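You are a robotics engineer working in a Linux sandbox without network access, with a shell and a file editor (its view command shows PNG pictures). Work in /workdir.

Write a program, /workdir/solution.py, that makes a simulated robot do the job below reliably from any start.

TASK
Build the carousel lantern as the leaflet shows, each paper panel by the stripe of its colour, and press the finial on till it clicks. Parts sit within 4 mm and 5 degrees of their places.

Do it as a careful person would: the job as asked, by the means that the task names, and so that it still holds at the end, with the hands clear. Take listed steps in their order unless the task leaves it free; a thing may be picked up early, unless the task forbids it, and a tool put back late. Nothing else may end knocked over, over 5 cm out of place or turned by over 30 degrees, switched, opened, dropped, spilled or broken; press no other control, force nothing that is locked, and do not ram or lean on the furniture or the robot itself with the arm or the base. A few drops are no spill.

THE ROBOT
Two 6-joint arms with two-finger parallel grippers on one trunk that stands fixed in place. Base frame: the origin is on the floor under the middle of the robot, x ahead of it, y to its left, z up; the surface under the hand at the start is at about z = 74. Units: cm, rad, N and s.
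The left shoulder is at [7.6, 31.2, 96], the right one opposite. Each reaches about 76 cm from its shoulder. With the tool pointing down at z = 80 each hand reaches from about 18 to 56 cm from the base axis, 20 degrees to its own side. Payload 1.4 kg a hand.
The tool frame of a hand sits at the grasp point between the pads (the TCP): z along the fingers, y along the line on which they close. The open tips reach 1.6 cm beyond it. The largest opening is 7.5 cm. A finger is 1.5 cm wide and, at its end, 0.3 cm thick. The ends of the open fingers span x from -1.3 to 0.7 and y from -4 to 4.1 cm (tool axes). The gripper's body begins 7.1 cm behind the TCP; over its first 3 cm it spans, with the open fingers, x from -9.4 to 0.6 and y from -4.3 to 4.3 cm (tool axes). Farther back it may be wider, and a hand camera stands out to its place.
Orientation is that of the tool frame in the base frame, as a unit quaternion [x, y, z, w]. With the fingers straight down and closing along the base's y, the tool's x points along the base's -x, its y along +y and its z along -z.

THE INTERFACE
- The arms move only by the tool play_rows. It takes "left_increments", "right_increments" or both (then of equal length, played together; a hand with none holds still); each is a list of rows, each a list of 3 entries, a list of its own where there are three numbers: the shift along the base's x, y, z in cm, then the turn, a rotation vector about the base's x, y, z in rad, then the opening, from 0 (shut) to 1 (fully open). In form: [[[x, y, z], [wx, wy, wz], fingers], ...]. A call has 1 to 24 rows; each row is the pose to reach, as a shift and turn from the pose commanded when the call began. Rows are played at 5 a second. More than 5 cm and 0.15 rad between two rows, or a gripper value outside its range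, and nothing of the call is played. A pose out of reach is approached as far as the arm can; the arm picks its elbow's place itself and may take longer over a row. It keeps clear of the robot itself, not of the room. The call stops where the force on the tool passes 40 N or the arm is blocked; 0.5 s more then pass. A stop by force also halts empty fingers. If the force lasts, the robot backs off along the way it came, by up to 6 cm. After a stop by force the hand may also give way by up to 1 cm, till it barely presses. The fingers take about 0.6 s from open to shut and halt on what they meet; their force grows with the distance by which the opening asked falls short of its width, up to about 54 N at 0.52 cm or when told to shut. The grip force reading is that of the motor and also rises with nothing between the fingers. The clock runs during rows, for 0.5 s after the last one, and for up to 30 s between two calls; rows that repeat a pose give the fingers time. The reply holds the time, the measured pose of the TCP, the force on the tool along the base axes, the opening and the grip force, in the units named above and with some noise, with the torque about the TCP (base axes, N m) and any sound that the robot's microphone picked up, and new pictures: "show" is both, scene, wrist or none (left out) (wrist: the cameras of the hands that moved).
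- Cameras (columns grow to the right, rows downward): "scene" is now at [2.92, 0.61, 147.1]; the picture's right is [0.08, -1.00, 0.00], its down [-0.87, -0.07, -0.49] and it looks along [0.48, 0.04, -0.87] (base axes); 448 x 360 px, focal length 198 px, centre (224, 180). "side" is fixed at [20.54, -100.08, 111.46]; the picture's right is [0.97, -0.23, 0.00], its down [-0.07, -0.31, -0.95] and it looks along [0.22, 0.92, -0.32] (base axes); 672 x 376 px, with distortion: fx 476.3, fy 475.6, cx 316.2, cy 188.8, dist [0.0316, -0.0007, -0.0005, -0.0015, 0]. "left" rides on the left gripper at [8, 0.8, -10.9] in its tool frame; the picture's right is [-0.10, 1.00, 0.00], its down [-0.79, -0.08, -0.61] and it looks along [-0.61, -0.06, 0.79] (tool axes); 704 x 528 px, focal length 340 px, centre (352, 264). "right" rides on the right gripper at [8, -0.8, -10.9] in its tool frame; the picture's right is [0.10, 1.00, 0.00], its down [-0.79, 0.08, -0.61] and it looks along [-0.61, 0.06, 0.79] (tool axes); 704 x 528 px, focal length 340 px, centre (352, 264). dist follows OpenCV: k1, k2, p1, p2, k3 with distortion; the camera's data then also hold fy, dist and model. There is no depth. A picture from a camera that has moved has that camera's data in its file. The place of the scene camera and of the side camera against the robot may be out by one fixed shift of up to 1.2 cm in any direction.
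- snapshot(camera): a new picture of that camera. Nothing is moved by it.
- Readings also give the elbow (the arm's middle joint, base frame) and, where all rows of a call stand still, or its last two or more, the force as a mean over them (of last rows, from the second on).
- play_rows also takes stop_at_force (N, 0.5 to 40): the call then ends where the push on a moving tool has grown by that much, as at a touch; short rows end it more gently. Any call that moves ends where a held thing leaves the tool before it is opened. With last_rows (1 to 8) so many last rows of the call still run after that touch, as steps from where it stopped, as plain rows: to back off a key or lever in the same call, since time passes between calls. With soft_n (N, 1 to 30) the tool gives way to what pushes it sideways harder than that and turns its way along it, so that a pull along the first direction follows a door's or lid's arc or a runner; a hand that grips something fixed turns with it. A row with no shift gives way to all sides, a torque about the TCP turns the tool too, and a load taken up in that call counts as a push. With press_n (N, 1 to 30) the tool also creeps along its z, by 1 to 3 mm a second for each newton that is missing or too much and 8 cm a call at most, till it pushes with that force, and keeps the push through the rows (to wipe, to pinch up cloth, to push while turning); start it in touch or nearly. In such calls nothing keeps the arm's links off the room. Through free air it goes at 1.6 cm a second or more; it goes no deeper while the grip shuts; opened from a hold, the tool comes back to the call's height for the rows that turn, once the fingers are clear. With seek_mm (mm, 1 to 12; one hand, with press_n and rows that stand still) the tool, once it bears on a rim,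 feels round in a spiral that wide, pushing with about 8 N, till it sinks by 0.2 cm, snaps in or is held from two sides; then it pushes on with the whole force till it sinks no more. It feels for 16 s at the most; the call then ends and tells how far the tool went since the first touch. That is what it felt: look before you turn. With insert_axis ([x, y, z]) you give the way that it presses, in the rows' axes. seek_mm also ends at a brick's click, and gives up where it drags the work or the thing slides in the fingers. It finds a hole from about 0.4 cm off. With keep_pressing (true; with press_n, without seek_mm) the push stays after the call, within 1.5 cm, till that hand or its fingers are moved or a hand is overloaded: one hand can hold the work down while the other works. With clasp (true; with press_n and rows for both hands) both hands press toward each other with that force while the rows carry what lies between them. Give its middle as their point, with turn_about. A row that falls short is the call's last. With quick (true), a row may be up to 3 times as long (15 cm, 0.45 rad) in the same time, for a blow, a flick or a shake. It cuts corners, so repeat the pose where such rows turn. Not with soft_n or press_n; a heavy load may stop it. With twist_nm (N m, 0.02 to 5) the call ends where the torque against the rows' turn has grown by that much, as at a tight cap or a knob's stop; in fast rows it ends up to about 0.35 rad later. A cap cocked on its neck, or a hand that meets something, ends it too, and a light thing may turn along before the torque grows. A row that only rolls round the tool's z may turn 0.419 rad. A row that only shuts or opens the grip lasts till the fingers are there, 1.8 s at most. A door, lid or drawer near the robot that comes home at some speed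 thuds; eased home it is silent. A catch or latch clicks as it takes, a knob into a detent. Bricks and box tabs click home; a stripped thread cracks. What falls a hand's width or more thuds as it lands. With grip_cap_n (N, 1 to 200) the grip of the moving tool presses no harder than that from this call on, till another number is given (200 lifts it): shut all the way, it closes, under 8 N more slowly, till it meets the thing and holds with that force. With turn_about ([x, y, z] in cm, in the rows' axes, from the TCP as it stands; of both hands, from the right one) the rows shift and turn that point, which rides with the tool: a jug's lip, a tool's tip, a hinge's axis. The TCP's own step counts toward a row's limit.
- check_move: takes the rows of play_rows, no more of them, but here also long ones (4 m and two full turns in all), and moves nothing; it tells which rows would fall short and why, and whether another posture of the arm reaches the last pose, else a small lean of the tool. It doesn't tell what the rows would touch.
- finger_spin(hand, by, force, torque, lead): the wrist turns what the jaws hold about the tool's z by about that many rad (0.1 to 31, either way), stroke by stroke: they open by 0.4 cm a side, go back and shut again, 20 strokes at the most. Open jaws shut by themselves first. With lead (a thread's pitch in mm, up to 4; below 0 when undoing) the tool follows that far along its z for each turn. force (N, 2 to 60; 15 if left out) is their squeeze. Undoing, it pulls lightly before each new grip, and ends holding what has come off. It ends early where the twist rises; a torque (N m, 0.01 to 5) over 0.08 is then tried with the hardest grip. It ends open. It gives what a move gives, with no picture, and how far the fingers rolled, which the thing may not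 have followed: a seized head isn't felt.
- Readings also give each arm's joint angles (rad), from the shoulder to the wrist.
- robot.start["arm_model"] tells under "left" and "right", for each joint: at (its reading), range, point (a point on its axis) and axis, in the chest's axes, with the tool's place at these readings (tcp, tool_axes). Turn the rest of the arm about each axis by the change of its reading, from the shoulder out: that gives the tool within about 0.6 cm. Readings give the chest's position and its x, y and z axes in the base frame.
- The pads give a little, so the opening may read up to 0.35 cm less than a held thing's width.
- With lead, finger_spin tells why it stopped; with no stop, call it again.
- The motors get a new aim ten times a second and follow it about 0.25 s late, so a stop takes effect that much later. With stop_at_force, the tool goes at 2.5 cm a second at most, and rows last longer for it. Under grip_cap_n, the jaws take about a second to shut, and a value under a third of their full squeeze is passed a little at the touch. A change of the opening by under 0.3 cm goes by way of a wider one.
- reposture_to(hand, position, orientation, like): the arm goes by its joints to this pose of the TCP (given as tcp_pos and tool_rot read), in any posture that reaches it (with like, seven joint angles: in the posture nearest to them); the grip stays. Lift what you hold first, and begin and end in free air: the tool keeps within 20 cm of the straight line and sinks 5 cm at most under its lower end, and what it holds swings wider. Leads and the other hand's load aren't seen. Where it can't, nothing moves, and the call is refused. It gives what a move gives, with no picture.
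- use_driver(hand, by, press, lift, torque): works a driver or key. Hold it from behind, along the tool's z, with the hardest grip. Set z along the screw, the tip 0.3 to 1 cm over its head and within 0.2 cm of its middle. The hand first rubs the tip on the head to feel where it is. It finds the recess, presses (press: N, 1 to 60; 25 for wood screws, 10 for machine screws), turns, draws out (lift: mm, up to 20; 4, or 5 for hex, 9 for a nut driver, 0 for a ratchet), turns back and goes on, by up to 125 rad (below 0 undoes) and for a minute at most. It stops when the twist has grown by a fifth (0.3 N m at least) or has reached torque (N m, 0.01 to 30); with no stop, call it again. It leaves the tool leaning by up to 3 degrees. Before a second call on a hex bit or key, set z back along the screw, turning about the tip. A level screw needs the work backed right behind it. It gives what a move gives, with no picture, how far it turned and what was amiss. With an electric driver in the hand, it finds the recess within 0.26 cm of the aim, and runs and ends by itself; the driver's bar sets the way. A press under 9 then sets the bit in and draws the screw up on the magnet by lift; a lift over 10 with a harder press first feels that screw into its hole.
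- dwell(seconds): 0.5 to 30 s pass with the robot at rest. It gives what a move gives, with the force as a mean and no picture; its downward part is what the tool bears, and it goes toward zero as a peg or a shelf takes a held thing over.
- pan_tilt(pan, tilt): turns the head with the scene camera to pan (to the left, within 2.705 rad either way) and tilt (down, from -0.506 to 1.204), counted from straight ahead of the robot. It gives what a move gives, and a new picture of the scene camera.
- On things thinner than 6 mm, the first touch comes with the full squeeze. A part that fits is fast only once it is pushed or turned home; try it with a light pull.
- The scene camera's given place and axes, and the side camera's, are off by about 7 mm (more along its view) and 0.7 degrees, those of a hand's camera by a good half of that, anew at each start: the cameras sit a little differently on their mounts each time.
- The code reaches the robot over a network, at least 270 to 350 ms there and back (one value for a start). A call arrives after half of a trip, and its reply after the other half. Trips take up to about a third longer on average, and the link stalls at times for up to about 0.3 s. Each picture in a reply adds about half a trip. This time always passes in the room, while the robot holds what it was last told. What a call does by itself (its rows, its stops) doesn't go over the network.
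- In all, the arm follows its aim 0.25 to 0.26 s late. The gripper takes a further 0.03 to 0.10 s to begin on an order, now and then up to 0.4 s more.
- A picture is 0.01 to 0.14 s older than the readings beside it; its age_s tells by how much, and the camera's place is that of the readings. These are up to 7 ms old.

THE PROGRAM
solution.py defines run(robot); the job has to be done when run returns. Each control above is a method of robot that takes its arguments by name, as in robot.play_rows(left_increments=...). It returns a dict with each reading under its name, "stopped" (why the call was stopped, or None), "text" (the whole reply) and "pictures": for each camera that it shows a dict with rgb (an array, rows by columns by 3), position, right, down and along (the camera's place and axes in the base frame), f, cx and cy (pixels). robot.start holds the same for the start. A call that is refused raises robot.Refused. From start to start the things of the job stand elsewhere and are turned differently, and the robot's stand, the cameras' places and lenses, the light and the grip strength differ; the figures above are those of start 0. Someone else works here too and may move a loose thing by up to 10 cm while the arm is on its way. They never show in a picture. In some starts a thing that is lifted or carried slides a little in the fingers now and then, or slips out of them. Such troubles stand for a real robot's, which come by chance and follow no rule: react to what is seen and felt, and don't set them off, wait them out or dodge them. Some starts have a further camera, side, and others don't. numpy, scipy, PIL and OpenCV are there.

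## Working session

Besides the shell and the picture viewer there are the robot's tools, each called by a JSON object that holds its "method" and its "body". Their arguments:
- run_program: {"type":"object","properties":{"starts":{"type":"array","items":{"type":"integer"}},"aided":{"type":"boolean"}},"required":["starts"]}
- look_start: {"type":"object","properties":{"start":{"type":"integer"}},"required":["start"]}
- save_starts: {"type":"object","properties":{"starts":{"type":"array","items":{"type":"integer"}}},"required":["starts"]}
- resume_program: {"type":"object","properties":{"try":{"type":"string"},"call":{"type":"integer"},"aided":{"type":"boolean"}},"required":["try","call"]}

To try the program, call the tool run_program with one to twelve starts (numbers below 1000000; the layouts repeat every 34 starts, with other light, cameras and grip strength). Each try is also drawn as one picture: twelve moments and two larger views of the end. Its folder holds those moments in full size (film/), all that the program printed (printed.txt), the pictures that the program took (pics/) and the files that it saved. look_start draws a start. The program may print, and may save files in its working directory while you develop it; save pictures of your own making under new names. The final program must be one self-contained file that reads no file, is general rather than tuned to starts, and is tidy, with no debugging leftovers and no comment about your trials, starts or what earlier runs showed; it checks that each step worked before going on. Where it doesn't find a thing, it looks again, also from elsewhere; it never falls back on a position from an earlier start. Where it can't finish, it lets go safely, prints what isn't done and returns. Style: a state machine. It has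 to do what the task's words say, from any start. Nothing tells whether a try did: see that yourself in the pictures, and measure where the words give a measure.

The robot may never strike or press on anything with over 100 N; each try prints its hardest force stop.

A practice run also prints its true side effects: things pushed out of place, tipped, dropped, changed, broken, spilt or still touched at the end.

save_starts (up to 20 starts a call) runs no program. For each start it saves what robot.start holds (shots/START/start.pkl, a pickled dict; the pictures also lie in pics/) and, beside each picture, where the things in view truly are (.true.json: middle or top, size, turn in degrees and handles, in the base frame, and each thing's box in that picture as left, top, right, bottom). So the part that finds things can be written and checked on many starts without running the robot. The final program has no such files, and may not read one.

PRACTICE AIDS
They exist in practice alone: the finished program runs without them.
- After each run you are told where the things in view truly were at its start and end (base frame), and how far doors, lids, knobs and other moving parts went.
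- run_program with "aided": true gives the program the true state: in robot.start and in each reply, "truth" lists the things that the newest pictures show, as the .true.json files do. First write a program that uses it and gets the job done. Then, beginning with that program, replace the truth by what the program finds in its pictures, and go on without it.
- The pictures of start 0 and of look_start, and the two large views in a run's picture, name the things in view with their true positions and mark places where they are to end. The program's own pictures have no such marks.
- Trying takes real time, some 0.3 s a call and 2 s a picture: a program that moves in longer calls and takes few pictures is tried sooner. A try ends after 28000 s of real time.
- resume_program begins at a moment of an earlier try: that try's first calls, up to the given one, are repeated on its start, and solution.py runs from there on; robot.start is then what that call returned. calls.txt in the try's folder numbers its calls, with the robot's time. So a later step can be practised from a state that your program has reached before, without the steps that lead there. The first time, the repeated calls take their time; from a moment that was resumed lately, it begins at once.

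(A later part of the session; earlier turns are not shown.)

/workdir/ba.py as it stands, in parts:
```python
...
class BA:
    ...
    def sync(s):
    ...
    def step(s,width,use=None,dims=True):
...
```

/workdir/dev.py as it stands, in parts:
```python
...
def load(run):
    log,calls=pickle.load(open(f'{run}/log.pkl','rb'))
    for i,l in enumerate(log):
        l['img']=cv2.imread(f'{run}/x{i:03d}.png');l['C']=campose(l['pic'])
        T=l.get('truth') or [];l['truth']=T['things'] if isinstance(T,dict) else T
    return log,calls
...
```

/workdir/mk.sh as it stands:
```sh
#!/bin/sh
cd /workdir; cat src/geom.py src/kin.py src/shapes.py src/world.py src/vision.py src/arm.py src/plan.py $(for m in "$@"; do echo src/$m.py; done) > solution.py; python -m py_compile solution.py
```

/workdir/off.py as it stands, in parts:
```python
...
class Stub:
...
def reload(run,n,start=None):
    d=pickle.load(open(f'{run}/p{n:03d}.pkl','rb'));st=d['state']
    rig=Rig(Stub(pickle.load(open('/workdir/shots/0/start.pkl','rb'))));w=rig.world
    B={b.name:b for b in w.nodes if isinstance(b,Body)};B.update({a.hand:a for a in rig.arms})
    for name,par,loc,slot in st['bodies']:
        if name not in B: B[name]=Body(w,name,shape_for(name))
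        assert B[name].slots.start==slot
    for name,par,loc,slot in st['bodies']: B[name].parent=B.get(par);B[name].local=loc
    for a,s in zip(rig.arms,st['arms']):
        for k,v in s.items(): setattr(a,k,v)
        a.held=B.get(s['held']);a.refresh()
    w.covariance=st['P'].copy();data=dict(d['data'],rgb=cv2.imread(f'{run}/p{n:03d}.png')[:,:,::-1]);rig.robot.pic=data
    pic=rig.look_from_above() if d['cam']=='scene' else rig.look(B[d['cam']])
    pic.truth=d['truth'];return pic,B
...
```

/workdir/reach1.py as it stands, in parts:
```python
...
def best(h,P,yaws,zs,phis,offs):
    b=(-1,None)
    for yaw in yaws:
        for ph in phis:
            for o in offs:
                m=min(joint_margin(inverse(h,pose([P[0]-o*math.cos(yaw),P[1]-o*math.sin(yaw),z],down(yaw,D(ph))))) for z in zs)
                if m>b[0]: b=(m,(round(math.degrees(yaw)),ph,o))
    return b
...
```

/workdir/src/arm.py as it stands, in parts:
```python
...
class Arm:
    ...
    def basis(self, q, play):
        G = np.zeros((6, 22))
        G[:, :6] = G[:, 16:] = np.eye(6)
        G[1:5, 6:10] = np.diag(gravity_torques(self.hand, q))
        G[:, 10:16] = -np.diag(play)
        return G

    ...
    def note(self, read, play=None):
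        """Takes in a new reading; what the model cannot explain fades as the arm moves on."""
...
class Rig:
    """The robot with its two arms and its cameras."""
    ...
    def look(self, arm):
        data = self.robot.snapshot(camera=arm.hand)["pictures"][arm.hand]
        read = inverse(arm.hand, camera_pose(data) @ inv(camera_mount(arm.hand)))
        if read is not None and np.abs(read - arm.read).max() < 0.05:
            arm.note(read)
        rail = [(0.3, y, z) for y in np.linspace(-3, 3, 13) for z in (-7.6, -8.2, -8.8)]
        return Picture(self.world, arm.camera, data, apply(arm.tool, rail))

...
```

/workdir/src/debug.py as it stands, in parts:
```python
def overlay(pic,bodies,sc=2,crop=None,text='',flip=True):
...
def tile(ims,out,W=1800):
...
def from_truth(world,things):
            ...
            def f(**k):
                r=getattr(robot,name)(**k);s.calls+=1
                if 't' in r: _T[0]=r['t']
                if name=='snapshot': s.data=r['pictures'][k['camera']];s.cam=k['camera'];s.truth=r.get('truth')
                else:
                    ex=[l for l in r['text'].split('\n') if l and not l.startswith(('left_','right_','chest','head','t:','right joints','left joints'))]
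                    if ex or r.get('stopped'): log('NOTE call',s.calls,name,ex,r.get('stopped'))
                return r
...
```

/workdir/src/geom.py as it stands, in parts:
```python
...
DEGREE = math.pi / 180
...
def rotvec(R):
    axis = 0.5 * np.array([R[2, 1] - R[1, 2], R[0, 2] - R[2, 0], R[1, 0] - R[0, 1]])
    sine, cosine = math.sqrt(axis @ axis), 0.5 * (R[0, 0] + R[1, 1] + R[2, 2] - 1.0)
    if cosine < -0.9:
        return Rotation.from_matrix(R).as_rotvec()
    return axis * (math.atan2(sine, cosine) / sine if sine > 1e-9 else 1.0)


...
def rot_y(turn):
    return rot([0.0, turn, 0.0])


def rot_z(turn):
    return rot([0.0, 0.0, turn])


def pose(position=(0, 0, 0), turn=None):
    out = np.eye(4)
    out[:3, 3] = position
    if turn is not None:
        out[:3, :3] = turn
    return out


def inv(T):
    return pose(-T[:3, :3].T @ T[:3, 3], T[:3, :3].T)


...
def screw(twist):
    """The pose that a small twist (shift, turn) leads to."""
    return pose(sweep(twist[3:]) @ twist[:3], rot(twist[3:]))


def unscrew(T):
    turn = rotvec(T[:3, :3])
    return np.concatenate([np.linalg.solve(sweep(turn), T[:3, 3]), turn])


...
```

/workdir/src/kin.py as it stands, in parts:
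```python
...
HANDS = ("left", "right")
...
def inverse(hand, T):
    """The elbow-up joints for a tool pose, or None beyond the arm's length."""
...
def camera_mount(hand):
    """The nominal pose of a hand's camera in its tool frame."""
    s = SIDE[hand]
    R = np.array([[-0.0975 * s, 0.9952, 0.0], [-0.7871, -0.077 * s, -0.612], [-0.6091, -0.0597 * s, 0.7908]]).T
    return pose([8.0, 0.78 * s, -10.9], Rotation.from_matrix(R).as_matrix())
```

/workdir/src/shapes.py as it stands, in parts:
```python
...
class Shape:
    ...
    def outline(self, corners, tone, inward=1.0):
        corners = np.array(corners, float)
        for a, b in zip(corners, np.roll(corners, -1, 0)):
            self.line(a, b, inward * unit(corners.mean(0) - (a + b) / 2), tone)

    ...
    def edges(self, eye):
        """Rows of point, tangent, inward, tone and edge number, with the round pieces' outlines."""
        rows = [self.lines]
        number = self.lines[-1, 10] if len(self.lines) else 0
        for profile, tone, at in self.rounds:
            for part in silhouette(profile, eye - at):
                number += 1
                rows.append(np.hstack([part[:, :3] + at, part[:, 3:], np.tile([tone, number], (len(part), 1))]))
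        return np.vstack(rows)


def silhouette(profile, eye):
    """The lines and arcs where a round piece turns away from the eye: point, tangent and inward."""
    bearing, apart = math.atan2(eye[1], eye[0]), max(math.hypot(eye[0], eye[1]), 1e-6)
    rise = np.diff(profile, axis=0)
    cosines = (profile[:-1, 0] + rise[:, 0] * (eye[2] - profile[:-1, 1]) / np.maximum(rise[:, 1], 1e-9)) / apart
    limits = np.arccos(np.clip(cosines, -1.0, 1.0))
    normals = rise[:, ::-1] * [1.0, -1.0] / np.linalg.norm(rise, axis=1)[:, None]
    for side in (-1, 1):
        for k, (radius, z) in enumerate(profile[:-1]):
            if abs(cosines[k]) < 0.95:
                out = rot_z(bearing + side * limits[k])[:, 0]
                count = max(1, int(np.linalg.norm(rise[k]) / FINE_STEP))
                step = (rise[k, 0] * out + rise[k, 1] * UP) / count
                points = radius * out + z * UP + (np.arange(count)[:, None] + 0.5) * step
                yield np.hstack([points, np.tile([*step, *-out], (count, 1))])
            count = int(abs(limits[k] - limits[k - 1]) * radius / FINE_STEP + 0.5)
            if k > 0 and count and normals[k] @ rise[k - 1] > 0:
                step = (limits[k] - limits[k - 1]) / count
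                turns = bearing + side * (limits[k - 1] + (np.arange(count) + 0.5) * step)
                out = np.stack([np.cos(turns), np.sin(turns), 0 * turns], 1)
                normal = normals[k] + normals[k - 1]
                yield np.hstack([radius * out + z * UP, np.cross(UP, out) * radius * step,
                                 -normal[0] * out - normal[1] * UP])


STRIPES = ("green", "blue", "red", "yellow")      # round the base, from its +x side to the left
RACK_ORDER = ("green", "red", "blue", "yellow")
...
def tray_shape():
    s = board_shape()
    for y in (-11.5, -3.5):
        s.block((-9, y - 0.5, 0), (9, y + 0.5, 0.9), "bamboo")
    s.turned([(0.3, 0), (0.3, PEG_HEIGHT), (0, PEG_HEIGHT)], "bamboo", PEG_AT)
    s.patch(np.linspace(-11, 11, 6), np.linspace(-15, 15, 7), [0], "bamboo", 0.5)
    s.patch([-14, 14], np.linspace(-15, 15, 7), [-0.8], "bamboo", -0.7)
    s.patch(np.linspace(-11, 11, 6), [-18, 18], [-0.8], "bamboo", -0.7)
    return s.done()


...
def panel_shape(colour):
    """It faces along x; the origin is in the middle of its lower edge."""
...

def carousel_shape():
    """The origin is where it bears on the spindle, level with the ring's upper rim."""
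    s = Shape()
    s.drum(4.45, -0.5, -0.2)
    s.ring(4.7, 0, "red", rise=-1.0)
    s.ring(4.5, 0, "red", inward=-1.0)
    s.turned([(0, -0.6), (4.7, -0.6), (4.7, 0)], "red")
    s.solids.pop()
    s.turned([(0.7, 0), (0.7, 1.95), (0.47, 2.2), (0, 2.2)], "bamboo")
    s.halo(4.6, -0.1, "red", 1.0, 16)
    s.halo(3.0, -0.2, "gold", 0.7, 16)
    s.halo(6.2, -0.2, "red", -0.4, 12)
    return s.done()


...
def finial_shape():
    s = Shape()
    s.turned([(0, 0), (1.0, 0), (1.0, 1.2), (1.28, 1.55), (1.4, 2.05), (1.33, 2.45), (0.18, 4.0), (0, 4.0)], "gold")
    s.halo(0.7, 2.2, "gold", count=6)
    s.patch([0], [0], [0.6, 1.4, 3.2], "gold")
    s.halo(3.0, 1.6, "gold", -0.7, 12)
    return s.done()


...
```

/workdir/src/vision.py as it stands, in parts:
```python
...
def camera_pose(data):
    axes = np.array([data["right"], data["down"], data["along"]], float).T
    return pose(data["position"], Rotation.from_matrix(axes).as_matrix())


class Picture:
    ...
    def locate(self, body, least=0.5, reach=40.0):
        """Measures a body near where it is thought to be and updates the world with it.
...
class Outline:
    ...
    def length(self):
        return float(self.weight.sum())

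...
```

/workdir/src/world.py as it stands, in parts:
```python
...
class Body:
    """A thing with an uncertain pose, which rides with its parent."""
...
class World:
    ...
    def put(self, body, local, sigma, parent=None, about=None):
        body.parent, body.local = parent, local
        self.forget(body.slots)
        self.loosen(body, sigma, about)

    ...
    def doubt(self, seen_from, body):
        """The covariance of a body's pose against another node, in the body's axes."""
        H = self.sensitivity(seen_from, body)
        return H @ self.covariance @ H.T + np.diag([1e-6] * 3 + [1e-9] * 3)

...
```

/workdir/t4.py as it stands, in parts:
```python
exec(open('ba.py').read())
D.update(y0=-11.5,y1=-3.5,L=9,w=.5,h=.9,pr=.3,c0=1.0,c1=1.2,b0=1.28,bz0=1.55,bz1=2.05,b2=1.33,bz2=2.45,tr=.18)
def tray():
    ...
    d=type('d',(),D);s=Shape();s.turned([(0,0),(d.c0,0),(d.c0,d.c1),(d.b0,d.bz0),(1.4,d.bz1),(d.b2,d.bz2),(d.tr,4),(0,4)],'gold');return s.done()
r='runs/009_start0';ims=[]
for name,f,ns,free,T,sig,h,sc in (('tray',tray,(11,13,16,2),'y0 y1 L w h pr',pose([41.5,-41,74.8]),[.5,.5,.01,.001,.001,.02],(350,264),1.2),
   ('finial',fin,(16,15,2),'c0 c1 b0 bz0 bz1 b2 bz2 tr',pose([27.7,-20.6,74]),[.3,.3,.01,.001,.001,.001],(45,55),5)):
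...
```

View /workdir/v/a.png

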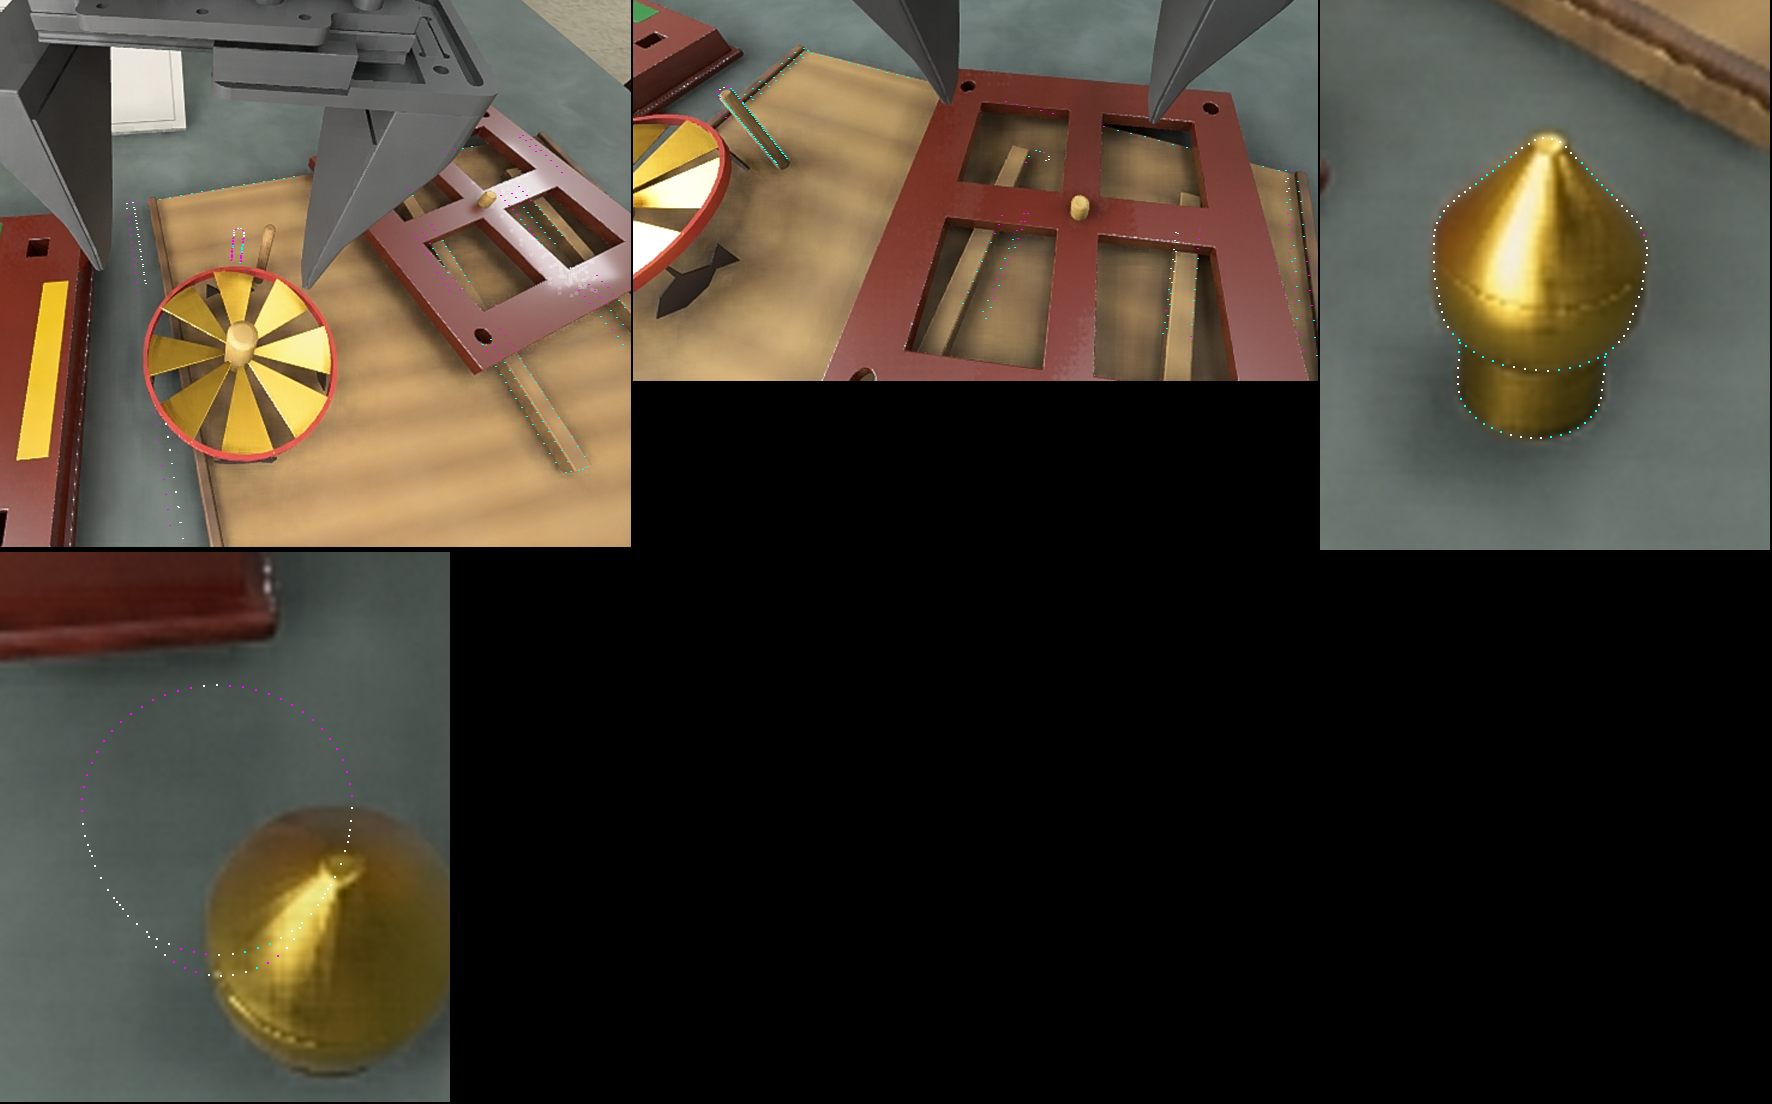

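```bash
cd /workdir && python - <<'E'
s=open('src/shapes.py').read()
s=s.replace("""            for part in silhouette(profile, eye - at):
                number += 1
                rows.append(np.hstack([part[:, :3] + at, part[:, 3:], np.tile([tone, number], (len(part), 1))]))
""","""            for side in (-1, 1):
                number += 1
                for part in silhouette(profile, eye - at, side):
                    rows.append(np.hstack([part[:, :3] + at, part[:, 3:], np.tile([tone, number], (len(part), 1))]))
""")
a=s.index("    for side in (-1, 1):\n        for k, (radius, z)");b=s.index("STRIPES = ")
body=s[a:b].split('\n')[1:]
s=s[:a]+'\n'.join(l[4:] if l.startswith('    ') else l for l in body)+s[b:]
s=s.replace("def silhouette(profile, eye):","def silhouette(profile, eye, side):").replace("The lines and arcs where a round piece turns away from the eye: point, tangent and inward.","The lines and arcs where one side of a round piece turns away from the eye: point, tangent, inward.")
open('src/shapes.py','w').write(s)
E
sed -i 's/41.5,-41,74.8/41.5,-38.5,74.8/; s/y0=-11.5,y1=-3.5/y0=-13,y1=-5/' t4.py; python t4.py; python - <<'E'
import cv2
i=cv2.imread('/workdir/v/a.png');cv2.imwrite('/workdir/v/a.png',i[:560])
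E
```

```text
11 0.2925842858164991 [-0.607 -0.224 -0.234 -0.005 -0.001  0.014]; 13 0.3581502282833012 [-0.681 -2.202 -0.535  0.014 -0.005  0.03 ]; 16 0.5684356233905907 [ 0.235  0.45  -0.322 -0.017 -0.022  0.03 ]; 2 0.47823864918754166 [-1.093 -0.267 -0.987 -0.024 -0.008  0.021]; 
y0=-13.317(26) y1=-5.129(24) L=8.963(27) w=0.478(6) h=1.034(21) pr=0.132(11)
11 tray 0.37
13 tray 0.39
16 tray 0.48
2 tray 0.45
[ 41.083 -38.943  74.798]
16 0.7542876612178367 [-0.957  0.368  0.374 -0.003  0.001  0.   ]; 15 0.19473557288375348 [ 1.229  1.178  0.113  0.006 -0.008  0.   ]; 2 0.8612118304905693 [-0.989  1.067 -0.543  0.     0.014  0.   ]; 
c0=0.996(12) c1=1.068(40) b0=1.384(19) bz0=1.592(40) bz1=2.042(145) b2=1.389(23) bz2=2.463(39) tr=0.201(33)
16 finial 0.90
15 finial 0.23
2 finial 0.96
[ 27.629 -20.203  74.   ]
```

View /workdir/v/a.png

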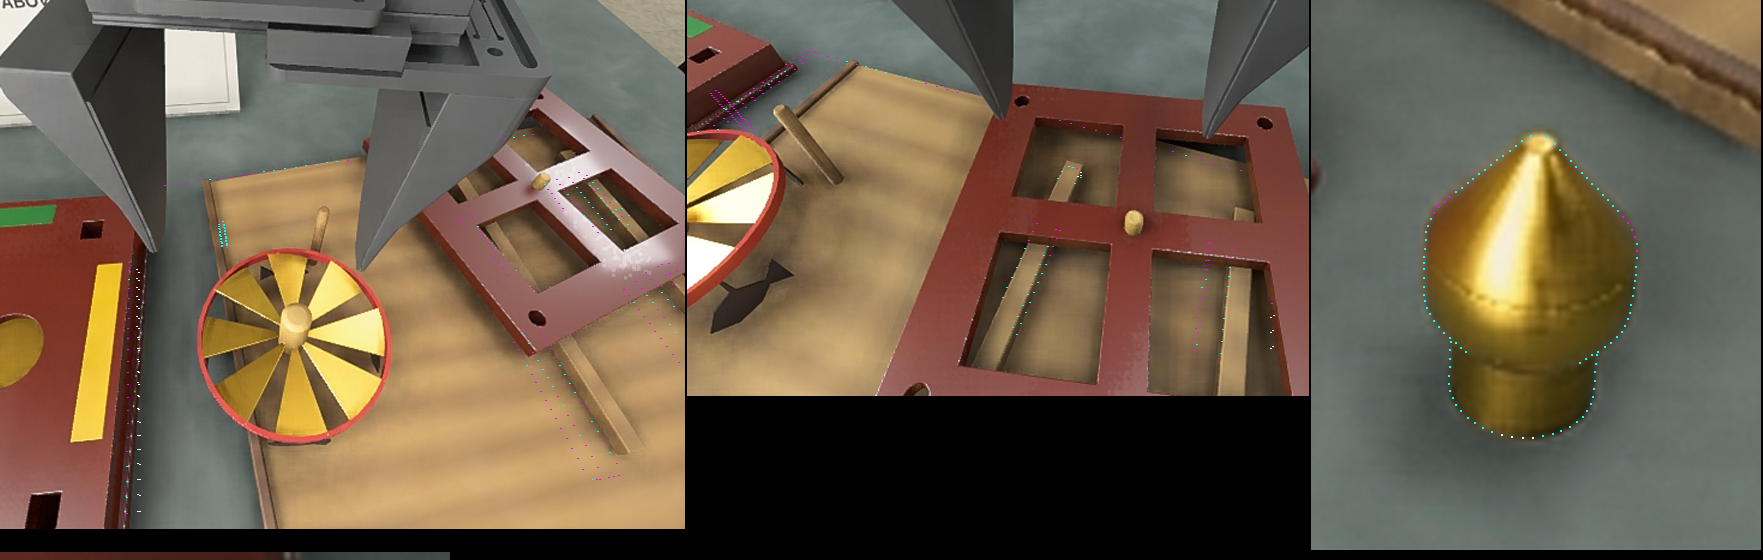

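```bash
cd /workdir && sed -i 's/(1.0, 1.2), (1.28, 1.55), (1.4, 2.05), (1.33, 2.45), (0.18, 4.0)/(1.0, 1.1), (1.36, 1.6), (1.4, 2.05), (1.34, 2.45), (0.19, 4.0)/; s/for y in (-11.5, -3.5):/for y in (-11.5, -2.5):/' src/shapes.py && cat > t5.py <<'E'
exec(open('off.py').read())
r='runs/009_start0';d=pickle.load(open(f'{r}/p001.pkl','rb'))
rig=Rig(Stub(pickle.load(open('shots/0/start.pkl','rb'))));w=rig.world;T=d['truth'];B=from_truth(w,T['things'] if isinstance(T,dict) else T)
B['tray']=Body(w,'tray',tray_shape());w.put(B['tray'],pose([41.5,-43.2,74.8]),[.5,.5,.01,1e-4,1e-4,.01]);ims=[]
for n in range(2,24):
    d=pickle.load(open(f'{r}/p{n:03d}.pkl','rb'))
    for a,s in zip(rig.arms,d['state']['arms']):
        a.opening=s['opening']
        if abs(s['read']-a.read).max()>1e-3: a.note(s['read'],s['play'])
    rig.robot.pic=dict(d['data'],rgb=cv2.imread(f'{r}/p{n:03d}.png')[:,:,::-1]);a=rig.arms[HANDS.index(d['cam'])];p=rig.look(a);out=[];t=time.time()
    C0=p.camera.pose()
    for k in ['base','frame','rack','carousel','tray']+[k for k in B if k not in('base','rack','tray','frame','carousel')]:
        b=B[k];M=inv(p.camera.pose())@b.pose();Dd=w.doubt(p.camera,b);f=p.locate(b,.65)
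        if f is not None:
            e=unscrew(inv(M)@inv(p.camera.pose())@b.pose());out.append('%s %.2f(%.1fmm %.0f)'%(k[:3]+k[-1],f,10*np.linalg.norm(e[:3]),e@np.linalg.solve(Dd,e)))
    print(n,d['cam'][0],'%.1fs'%(time.time()-t),' '.join(o for i,o in enumerate(out) if i<3 or float(o.split()[1][:4])<.7))
    if n in(11,13,14,15): ims.append(overlay(p,B.values(),1.25,None,str(n)))
for k in ('base','rack','tray','frame','carousel','finial','light0','light1'): print(k,B[k].pose()[:3,3],np.degrees(rotvec(B[k].pose()[:3,:3])))
tile(ims,'v/a.png')
E
python t5.py
```

```text
2 l 0.6s base 0.89(14.3mm 1) frae 0.96(3.9mm 1) carl 0.88(1.5mm 0) tray 0.63(0.0mm 0)
3 l 0.3s base 0.97(1.5mm 2) frae 0.69(0.7mm 1) rack 0.87(2.8mm 1) tray 0.56(0.0mm 0)
4 r 0.6s base 0.96(24.4mm 9) rack 0.95(0.4mm 6) carl 0.94(0.4mm 5) tray 0.52(0.0mm 0)
5 r 0.4s base 0.85(1.8mm 5) rack 0.91(0.2mm 2) pos1 0.98(0.3mm 1) blue 0.62(0.0mm 0) finl 0.42(0.0mm 0)
6 r 0.4s base 0.97(3.3mm 4) frae 1.00(0.8mm 2) rack 0.94(0.2mm 1) tray 0.54(0.0mm 0)
7 r 0.3s base 0.94(8.1mm 24) rack 0.43(0.0mm 0) pos0 0.90(3.4mm 13) redd 0.57(0.0mm 0) blue 0.49(0.0mm 0) yelw 0.57(0.0mm 0) lig0 0.58(0.0mm 0)
8 r 0.3s rack 0.87(3.3mm 11) pos0 0.95(0.0mm 7) gren 0.21(0.0mm 0) redd 0.47(0.0mm 0)
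9 r 0.3s rack 0.92(4.1mm 17) pos0 0.90(0.1mm 1) pos1 0.98(0.1mm 1) redd 0.64(0.0mm 0)
10 r 0.2s rack 0.69(1.8mm 6) pos1 0.40(0.0mm 0) redd 0.49(0.0mm 0)
11 r 0.3s base 0.38(0.0mm 0) frae 0.29(0.0mm 0) carl 0.11(0.0mm 0) tray 0.55(0.0mm 0)
12 r 0.3s base 0.36(0.0mm 0) frae 0.45(0.0mm 0) carl 0.17(0.0mm 0) tray 0.55(0.0mm 0)
13 r 0.2s base 0.61(0.0mm 0) frae 0.15(0.0mm 0) carl 0.14(0.0mm 0) tray 0.42(0.0mm 0)
14 r 0.4s base 0.57(0.0mm 0) frae 0.33(0.0mm 0) carl 0.30(0.0mm 0) tray 0.32(0.0mm 0) lig0 0.09(0.0mm 0)
15 r 0.2s base 0.85(4.1mm 30) frae 0.21(0.0mm 0) rack 0.25(0.0mm 0) tray 0.55(0.0mm 0) finl 0.37(0.0mm 0)
16 r 0.3s base 0.97(4.3mm 28) frae 0.94(1.2mm 5) carl 0.89(0.1mm 0)
17 l 0.5s base 0.75(6.6mm 10) frae 0.87(0.7mm 3) rack 0.90(1.0mm 10)
18 l 0.3s base 0.72(3.6mm 6) frae 0.94(0.5mm 2) rack 0.90(0.5mm 6)
19 l 0.2s base 0.93(3.1mm 3) rack 0.92(1.9mm 20) pos0 0.87(0.0mm 0) blue 0.53(0.0mm 0)
20 l 0.3s base 0.73(3.7mm 2) frae 0.74(0.1mm 0) rack 0.92(0.4mm 1) pos1 0.67(0.0mm 0) redd 0.46(0.0mm 0)
21 l 0.3s base 0.94(1.7mm 1) rack 0.89(0.6mm 4) tray 0.88(0.0mm 0) redd 0.47(0.0mm 0)
22 l 0.4s base 0.95(0.5mm 0) rack 0.88(0.2mm 1) pos0 0.86(0.1mm 2) pos1 0.65(0.0mm 0) redd 0.35(0.0mm 0) yelw 0.54(0.0mm 0) lig0 0.65(0.0mm 0)
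23 l 0.5s base 0.95(0.2mm 0) rack 0.87(0.1mm 1) pos0 0.38(0.0mm 0) pos1 0.38(0.0mm 0) redd 0.43(0.0mm 0) pos2 0.26(0.0mm 0)
base [ 42.684 -11.751  76.798] [-0.    -0.    -4.453]
rack [41.645 19.217 74.818] [-0.022 -0.033 -0.963]
tray [ 41.739 -43.397  74.799] [0.    0.001 2.831]
frame [ 47.895 -48.452  75.787] [  -0.001    0.065 -166.009]
carousel [ 40.368 -29.917  78.328] [-0.043 -0.092 -7.   ]
finial [ 27.126 -20.712  74.028] [ -0.057  -0.264 -91.   ]
light0 [55.431 19.956 74.617] [ 0.998 17.099 -6.353]
light1 [24.21  23.284 74.181] [   0.009    0.027 -122.   ]
```

View /workdir/v/a.png

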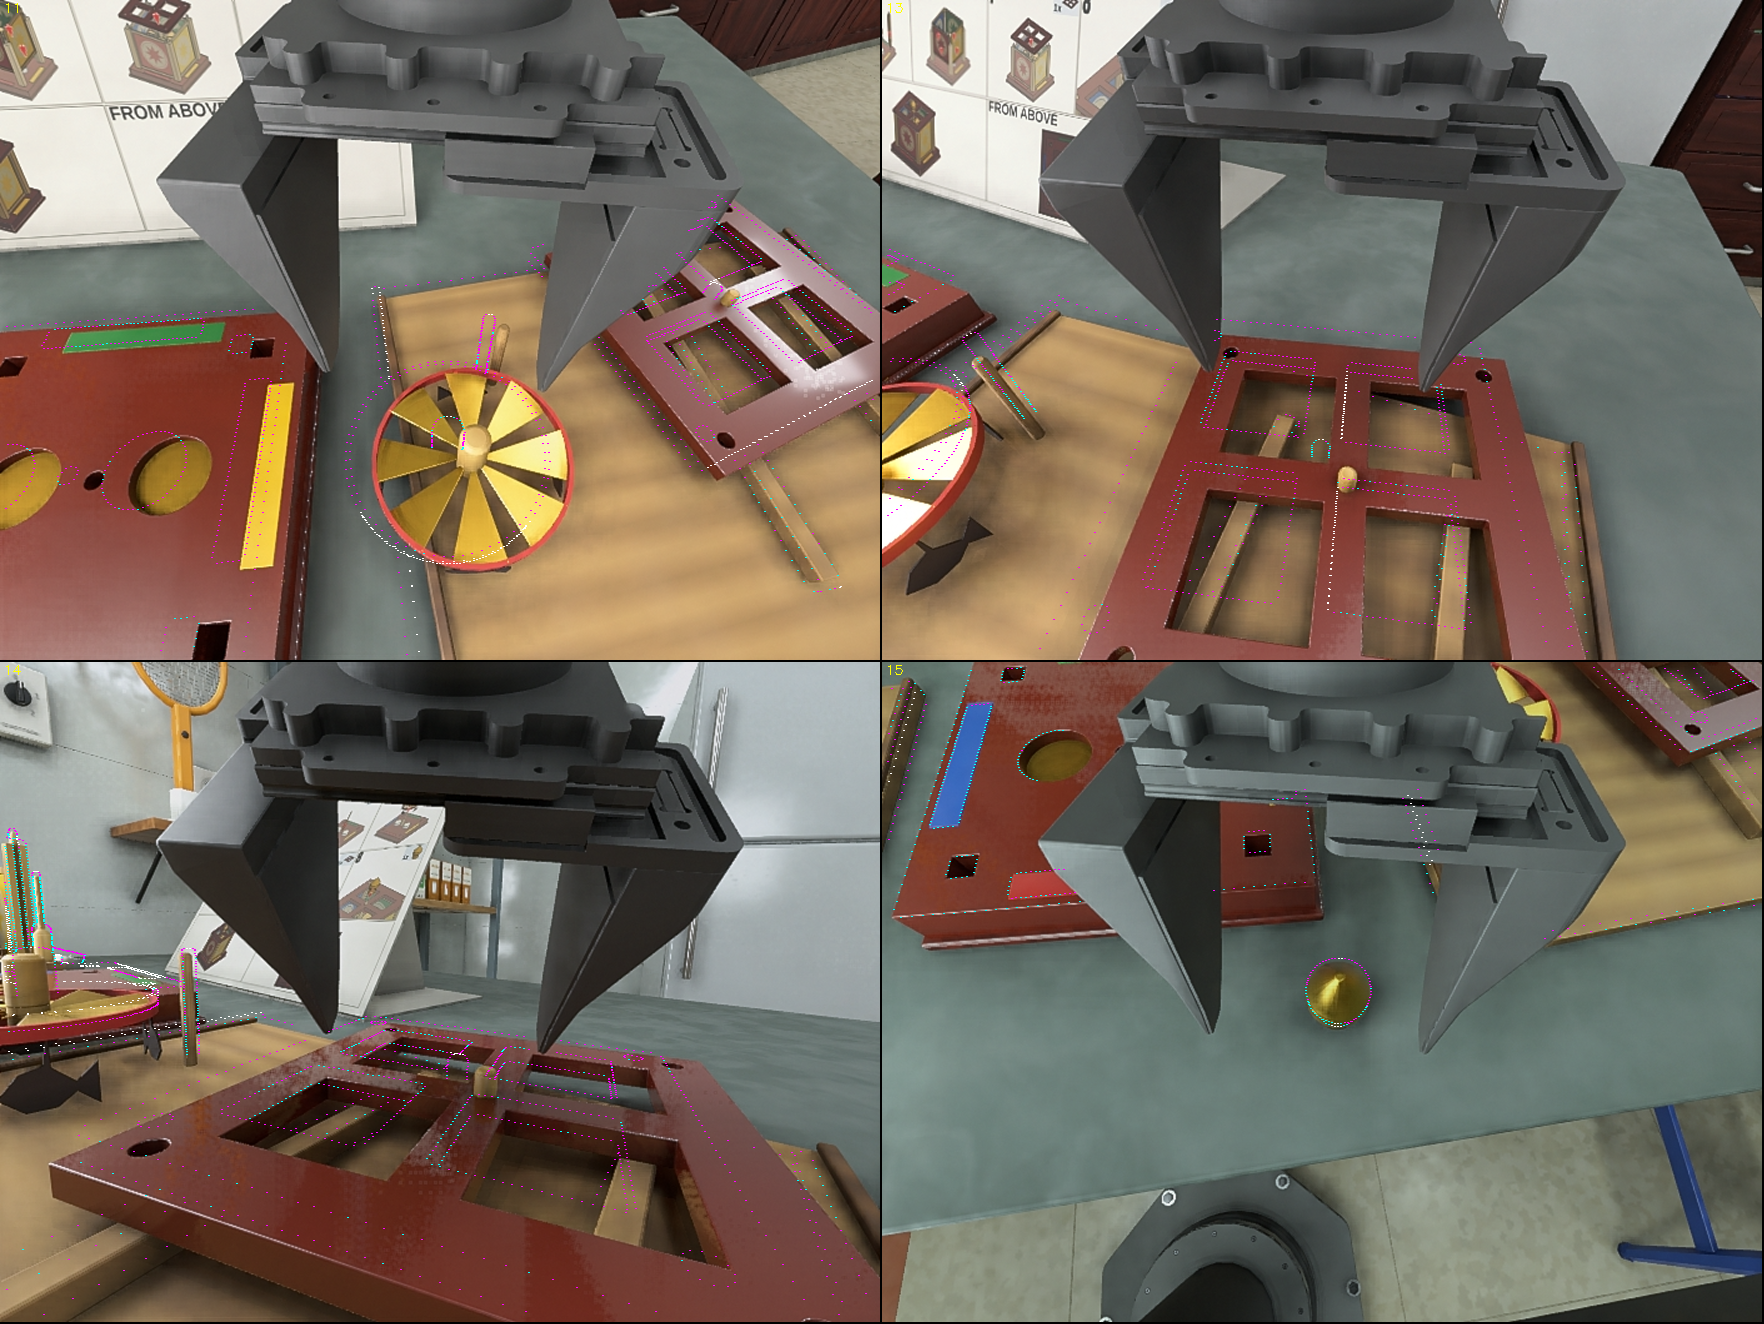

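```bash
cd /workdir && cat > t6.py <<'E'
exec(open('ba.py').read())
r='runs/009_start0'
M=dict(base=base_shape,rack=rack_shape,tray=tray_shape,frame=frame_shape,carousel=carousel_shape,finial=finial_shape,light1=light_shape,spindle=spindle_shape,**{f'post{k}':post_shape for k in range(4)},**{c:(lambda c=c:panel_shape(c)) for c in RACK_ORDER})
flat=[.05,.05,.003,1e-4,1e-4,.008]
sig=dict(base=flat,rack=flat,tray=[.5,.5,.003,1e-4,1e-4,.05],frame=[.05,.05,.05,.003,.003,.008],carousel=[.05,.05,.05,.01,.01,.001],finial=flat,light1=flat,**{f'post{k}':[.05,.05,.02,.004,.004,.01] for k in range(4)},**{c:[.1,.1,.003,.001,.03,.01] for c in RACK_ORDER})
b=BA([(r,n) for n in range(2,23)],M,[],sig,(2,.06))
R0=pose([41.5,19.5,74.8]);b.T['rack']=R0.copy()
for k in range(4):
    b.T[f'post{k}']=R0@pose([-8.7+5.8*k,-4,2.05]);b.T[RACK_ORDER[k]]=R0@pose([-8.68+5.8*k,8.5,0],rot_y(.02))
b.T.update(spindle=R0@pose([8.7,-11.5,2.1]),base=pose([43.1,-11.4,76.8],rot_z(-3.6*DEGREE)),tray=pose([42,-43.2,74.8],rot_z(.05)),frame=pose([48.9,-48,75.7],rot_z(15*DEGREE)),carousel=pose([41.1,-29.6,78.3]),finial=pose([27.7,-20.6,74]),light1=pose([24,23.3,74]))
b.T0={k:v.copy() for k,v in b.T.items()};b.sync()
for v in b.P:
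    p=v['p'];w=p.world;w.covariance[:]=0;best=None;C=v['C']
    for k in ('base','rack','frame','carousel'):
        q=v['B'][k];w.put(q,b.T[k].copy(),[.7,.7,.7,.02,.02,.02]);o=p.outline(q,inv(C)@q.pose());f=p.locate(q,0)
        if f and (best is None or (f-.6)*o.length()>best[0]): best=((f-.6)*o.length(),b.T[k]@inv(q.pose())@C,k,f)
        w.put(q,b.T[k].copy(),[0]*6)
    v['C']=best[1];v['C0']=best[1].copy()
for wd in (3,2.5,2,1.5,1.2,1,.8,.8): b.step(wd)
for v in b.P: print(v['n'],' '.join('%s %.2f'%(k[:3],f) for (n,k),f in b.found.items() if n==v['n'] and k in('base','rack','tray','frame','carousel','finial','light1')))
for k in list(M)[:8]: print(k,unscrew(inv(b.T0[k])@b.T[k]))
out=[]
for v in b.P:
    d=pickle.load(open(f"{r}/p{v['n']:03d}.pkl",'rb'));s=d['state']['arms'][HANDS.index(d['cam'])];out.append((v['n'],d['cam'],s['read'],s['play'],v['C'],s['aim']))
pickle.dump((out,b.T),open('cams9.pkl','wb'))
E
time python t6.py; cat > t7.py <<'E'
exec(open('off.py').read())
from scipy.optimize import least_squares
out,T=pickle.load(open('cams9.pkl','rb'))
for hand in HANDS:
    S=[o for o in out if o[1]==hand];rig=Rig(Stub(pickle.load(open('shots/0/start.pkl','rb'))));a=rig.arms[HANDS.index(hand)];e0=a.errors[:16].copy();sg=np.sqrt(np.diag(rig.world.covariance)[a.slots][:16])
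    def jres(x):
        cam=camera_mount(hand)@screw(x[16:22]);return np.array([inverse(hand,o[4]@inv(cam))-o[2]-a.basis(o[2],o[3])[:,:16]@x[:16] for o in S])
    f=lambda x:np.concatenate([jres(x).ravel()/.002,(x[:16]-e0)/sg,x[16:]/[.25,.25,.5,.008,.008,.008]])
    x=least_squares(f,np.concatenate([e0,np.zeros(6)]),loss='soft_l1').x;print(hand,x*1000)
    for o,r in zip(S,jres(x)): print(o[0],(r*1000).round(1),o[3].round(1),o[2].round(2))
E
python t7.py
```

```text
2 bas 0.88 tra 0.63 fra 0.95 car 0.88 fin 0.97
3 bas 0.97 rac 0.74 tra 0.48 fra 0.69 car 0.85 fin 0.69
4 bas 0.96 rac 0.96 tra 0.54 car 0.94 lig 0.75
5 bas 0.85 rac 0.87 fin 0.34 lig 0.66
6 bas 0.97 rac 0.92 tra 0.47 fra 0.98 car 0.90
7 bas 1.00 rac 0.91 lig 0.70
8 rac 0.87 lig 0.50
9 rac 0.90 lig 0.61
10 rac 0.32
11 bas 1.00 tra 0.34 fra 0.74 car 0.99
12 bas 0.99 tra 0.38 fra 0.87 car 0.99
13 bas 1.00 tra 0.56 fra 0.57 car 0.91
14 bas 0.17 tra 0.36 fra 0.25 car 0.61
15 bas 0.96 rac 0.82 tra 0.21 fra 0.65 fin 0.56
16 bas 0.98 tra 0.53 fra 0.93 car 0.91 fin 0.89
17 bas 0.19 rac 0.65 tra 0.37 fra 0.29 car 0.30
18 bas 0.32 rac 0.71 tra 0.48 fra 0.38 car 0.32
19 bas 0.93 rac 0.96
20 bas 0.71 rac 0.84 tra 0.67 fra 0.63 car 0.82 fin 0.38 lig 0.90
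21 bas 0.94 rac 0.92 tra 0.29
22 bas 0.95 rac 0.87
base [-0.032 -0.031 -0.001 -0.    -0.     0.002]
rack [-0.013  0.029 -0.005 -0.    -0.    -0.   ]
tray [ 0.066 -0.007 -0.002 -0.     0.     0.004]
frame [ 0.034 -0.132  0.007  0.002 -0.001  0.001]
carousel [-0.03  -0.039  0.002  0.    -0.002 -0.   ]
finial [ 0.012 -0.034  0.001 -0.    -0.    -0.   ]
light1 [-0.038  0.092  0.006 -0.    -0.     0.   ]
spindle [-0.029 -0.012  0.003 -0.003  0.003 -0.   ]
left [-14.687 -20.616   7.339  -9.869  27.109  32.669   1.774  -0.335   5.373  15.278   3.184   1.603   0.451   0.4     1.227   0.801 -28.876  93.375 -71.752  -3.451   1.723
   0.92 ]
2 [-4.6 -1.6 -0.3 -3.3 10.3  3.7] [-0.2 -0.8  1.   1.   0.5 -1. ] [-0.73  0.65  1.33  0.76 -0.27 -0.54]
3 [-3.2  0.7 -0.4 -5.4  7.2  4.4] [-0.6 -1.   1.   1.   1.   1. ] [-0.91  0.68  1.05  1.11  0.08  0.36]
17 [ 45.7   0.9  -2.9   8.3 -44.2 -40.9] [ 0.3  0.5 -1.   1.  -0.2 -1. ] [-0.21 -0.2   2.    1.03 -0.06 -0.04]
18 [ 33.4  -7.1   1.8   5.7 -34.5 -27.8] [ 0.3 -1.  -0.9  1.  -0.4 -1. ] [-0.21 -0.38  2.3   0.76 -0.05 -0.05]
19 [ 1.7  0.9 -2.1  6.   0.4 -1.4] [ 0.4 -1.   0.3  1.  -0.1 -1. ] [-0.52 -0.62  2.74  0.32  0.34  0.38]
20 [-2.3 -8.4  8.9  0.9  0.4  0.4] [ 1.  1. -1.  1. -1. -1.] [-0.21 -0.36  2.49  0.87 -0.37 -1.07]
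21 [-1.5  2.2 -0.1 -1.5  0.5  1.5] [ 1. -1.  1.  1. -1. -1.] [-0.59 -0.19  2.34  0.52  0.26  0.53]
22 [ 1.   1.7  0.7 -3.5 -1.3 -0. ] [ 1.  -0.7  1.   1.  -1.  -1. ] [-0.54 -0.    2.38  0.32  0.24  0.48]
right [ -18.141   85.14  -157.712   91.763   -7.07   -20.538   -5.038   22.405  -33.829  -38.528    3.655    1.858    0.236    0.441   -0.691    1.19  -527.782  485.815
 -833.87    15.621    0.332    5.434]
4 [  3.2 -15.1   1.1 -14.5  -8.1  -2.2] [ 1.   0.6  1.  -1.   1.   1. ] [0.38 0.07 1.86 0.94 0.12 0.39]
5 [-3.8 -1.5 -3.9 -1.   1.6 -0.2] [-1.   1.  -0.4  1.   1.   1. ] [0.25 0.22 1.94 0.65 0.41 1.05]
6 [ -0.   -7.6  -3.9 -10.2  -3.4   3.9] [ 1.  -1.   1.   0.2 -1.  -1. ] [ 0.58  0.07  1.91  0.79 -0.08 -0.26]
7 [ -8.5 -17.4  18.2  -0.9   3.7  12.5] [ 1. -0.  1. -1. -1. -1.] [ 1.03  0.27  1.79  0.4  -0.12 -0.15]
8 [-12.9  -0.7   1.   22.9   4.1   5.8] [-1.   0.6  1.  -1.   1.   1. ] [0.79 0.42 1.83 0.11 0.38 0.42]
9 [-5.7 -5.9  7.2  6.3 -2.5  7.6] [ 1.   0.1  1.  -0.4 -0.5 -0.8] [0.93 0.57 1.27 0.74 0.07 0.15]
10 [-42.3  -0.8  57.1  -3.7  21.   45.9] [-1.   0.7  1.  -1.   1.   0.9] [0.69 0.75 1.39 0.08 0.3  0.28]
11 [ 29.5  29.8 -50.7  13.3  -8.2 -26.8] [-0.8 -1.   1.  -1.  -1.  -1. ] [ 0.02  0.57  1.58  0.96  0.01 -0.23]
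12 [ 15.6  32.1 -15.7   0.7   2.3 -11.4] [ 1.  -1.   1.  -0.7 -1.  -1. ] [ 0.26  0.07  2.53 -0.17 -0.48 -0.57]
13 [ 31.5  29.6 -54.   27.8  -3.5 -33.3] [-1.   0.9  0.8 -0.5  1.   1. ] [-0.35  0.8   1.23  0.9   0.09  0.66]
14 [  5.7  19.3  -4.9  -0.3   9.6 -42.4] [-1.   0.2 -1.  -1.   1.   1. ] [-0.58  0.59  1.89  0.19  0.68  1.01]
15 [ 13.3   0.6   2.5   1.5 -21.4 -13. ] [ 1.   1.   1.  -1.  -0.9 -1. ] [ 0.33  0.41  2.21  0.69  0.14 -0.52]
16 [-37.8   9.5   7.4 -41.9   0.7  42. ] [ 1. -1.  1. -1. -1. -1.] [ 0.85 -0.05  2.45  0.66 -0.46 -1.59]
real	0m27.029s
user	0m47.552s
sys	0m2.257s
```

```bash
cd /workdir && cat > t7.py <<'E'
exec(open('off.py').read())
from scipy.optimize import least_squares
out,T=pickle.load(open('cams9.pkl','rb'))
for hand in HANDS:
    S=[o for o in out if o[1]==hand and o[0] not in (10,14,17,18)]
    for o in S:
        d=pickle.load(open(f"runs/009_start0/p{o[0]:03d}.pkl",'rb'));Cr=camera_pose(d['data'])
        print(o[0],((inverse(hand,o[4]@inv(camera_mount(hand)))-o[2])*1000).round(0),o[2].round(2),(o[4][:3,3]-Cr[:3,3]).round(2),np.degrees(rotvec(o[4][:3,:3]@Cr[:3,:3].T)).round(1),d['data']['f'],np.abs(inverse(hand,Cr@inv(camera_mount(hand)))-o[2]).max().round(4))
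E
python t7.py; tail -30 runs/009_start0/printed.txt; cat fitarm3.py; head -c 600 runs/009_start0/calls.txt
```

```text
2 [-18.  -6.   8. -12.  39.  38.] [-0.73  0.65  1.33  0.76 -0.27 -0.54] [-0.72 -0.46  0.19] [ 0.8 -0.8  1.8] 340.0 0.0
3 [-17.  -0.   2. -11.  36.  37.] [-0.91  0.68  1.05  1.11  0.08  0.36] [-0.5  -0.74 -0.21] [ 0.2 -1.5  1.7] 340.0 0.0
19 [-20. -23.   1.   9.  32.  36.] [-0.52 -0.62  2.74  0.32  0.34  0.38] [-0.1  -0.4   0.12] [-0.6 -1.3  1.5] 340.0 0.0
20 [-18. -32.  12.  -3.  30.  34.] [-0.21 -0.36  2.49  0.87 -0.37 -1.07] [-0.52 -0.03  0.36] [ 1.2 -0.9  1. ] 340.0 0.0
21 [-22. -14.   2.  -3.  31.  37.] [-0.59 -0.19  2.34  0.52  0.26  0.53] [-0.15 -0.58  0.04] [-0.2 -1.5  1.4] 340.0 0.0
22 [-19. -14.   5.  -5.  29.  36.] [-0.54 -0.    2.38  0.32  0.24  0.48] [-0.12 -0.59  0.03] [-0.2 -1.5  1.4] 340.0 0.0
4 [-39.  43. -65. 111. -12.  -6.] [0.38 0.07 1.86 0.94 0.12 0.39] [-0.14 -0.95  1.2 ] [-2.4  4.6 -2.7] 340.0 0.0
5 [-35.  53. -80. 124.  -5.  -4.] [0.25 0.22 1.94 0.65 0.41 1.05] [-0.21 -1.2   0.39] [-1.5  5.4 -2.3] 340.0 0.0
6 [-38.  32. -45. 104.  -2.  -5.] [ 0.58  0.07  1.91  0.79 -0.08 -0.26] [-0.02 -0.93  0.91] [-2.8  4.4 -2.5] 340.0 0.0
7 [-44.   2.  -0.  92.   6.  -2.] [ 1.03  0.27  1.79  0.4  -0.12 -0.15] [ 0.25 -2.08  0.16] [-4.4  3.1 -2.4] 340.0 0.0
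8 [-47.  25. -37. 123.  12.   2.] [0.79 0.42 1.83 0.11 0.38 0.42] [ 0.15 -2.2  -0.21] [-4.1  4.8 -2.1] 340.0 0.0
9 [-42.  17. -32. 112.  -2.  -2.] [0.93 0.57 1.27 0.74 0.07 0.15] [ 0.35 -2.07  0.51] [-4.4  3.4 -2.6] 340.0 0.0
11 [   0.   59. -112.  144.  -10.  -36.] [ 0.02  0.57  1.58  0.96  0.01 -0.23] [0.57 0.4  1.5 ] [-0.7  5.2 -2. ] 340.0 0.0
12 [ -9.  47. -45.  94.  -1. -38.] [ 0.26  0.07  2.53 -0.17 -0.48 -0.57] [-0.27  0.07 -0.27] [ 0.   4.6 -2.1] 340.0 0.0
13 [   6.   65. -140.  164.  -14.  -47.] [-0.35  0.8   1.23  0.9   0.09  0.66] [0.03 0.61 1.31] [ 1.5  5.1 -2.4] 340.0 0.0
15 [-29.  29. -87. 145. -21. -15.] [ 0.33  0.41  2.21  0.69  0.14 -0.52] [ 1.19 -0.07  1.77] [-2.9  4.5 -2.2] 340.0 0.0
16 [-45.  37. -42.  83.  -2.   4.] [ 0.85 -0.05  2.45  0.66 -0.46 -1.59] [ 0.74 -0.72  0.11] [-3.5  3.  -2.4] 340.0 0.0
exec(open('fitarm2.py').read().split("for s,D in out")[0])
for s,D in out.items():
  for h in HANDS:
    E=[d for d in D if d['h']==h and d['inl']>.86]
    for d in E: d['g']=grav(h,d['q']);d['qm']=np.mean([e['q'] for e in E],0)
    def model(d,x):
        q=d['q']+x[:6]+np.r_[0,x[12:16],x[25]]*d['g']+x[19:25]*np.tanh((d['q']-d['qc'])/.005)+np.r_[0,0,0,x[26:29]]*np.tanh(d['g']/.05)
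        return inv(forward(h,q)@camera_mount(h)@exp6(x[6:12]))@d['B']@exp6(np.r_[x[16:18],0,0,0,x[18]])
    def res(x):
        r=[]
        for d in E:
            e=inv(model(d,x))@d['M'];r.append(np.r_[e[:3,3]/.04,rotvec(e[:3,:3])/.0012])
        return np.r_[np.ravel(r),x/np.r_[[.1]*6,[.4]*3,[.008]*3,[.1]*4,.05,.05,.008,[.02]*6,.1,[.01]*3]]
    r=least_squares(res,np.zeros(29),loss='soft_l1');e=r.fun[:-29].reshape(-1,6)
    print(s,h,len(E),'mm',(e[:,:3].std(0)*.4).round(2),'deg',np.degrees(e[:,3:].std(0)*.0012).round(2),'off',np.degrees(r.x[:6]).round(1),'g',(np.r_[r.x[12:16],r.x[25]]*1e3).round(1),'sg',(r.x[26:29]*1e3).round(1),'mount',r.x[6:9].round(2),np.degrees(r.x[9:12]).round(1),'b',(r.x[19:25]*1e3).round(1))
    if s==0 and h=='right':
        print('g',E[3]['g'])
        for d,ee in zip(E,e):
            if d['tag']=='step': print((ee[:3]*.4).round(1),((d['q']-d['qc'])*1e3).round(0),((d['q']-d['qr'])*1e3).round(1))
1 3.1 s play_rows
2 7.5 s play_rows
3 8.9 s pan_tilt
4 9.4 s snapshot
5 14.8 s play_rows
6 20.8 s play_rows
7 23.8 s play_rows
8 24.2 s snapshot
9 27.8 s play_rows
10 28.1 s snapshot
11 32.9 s play_rows
12 37.8 s play_rows
13 38.1 s snapshot
14 41.8 s play_rows
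15 42.1 s snapshot
16 46.0 s play_rows
17 46.4 s snapshot
18 49.8 s play_rows
19 54.4 s play_rows
20 54.7 s snapshot
21 57.9 s play_rows
22 58.2 s snapshot
23 61.8 s play_rows
24 62.2 s snapshot
25 65.9 s play_rows
26 66.3 s snapshot
27 71.7 s play_rows
28 72.0 s snapshot
29 76.5 s play_rows
30 76.8 s snapshot
31 81.9 s play_rows
32 82.
```

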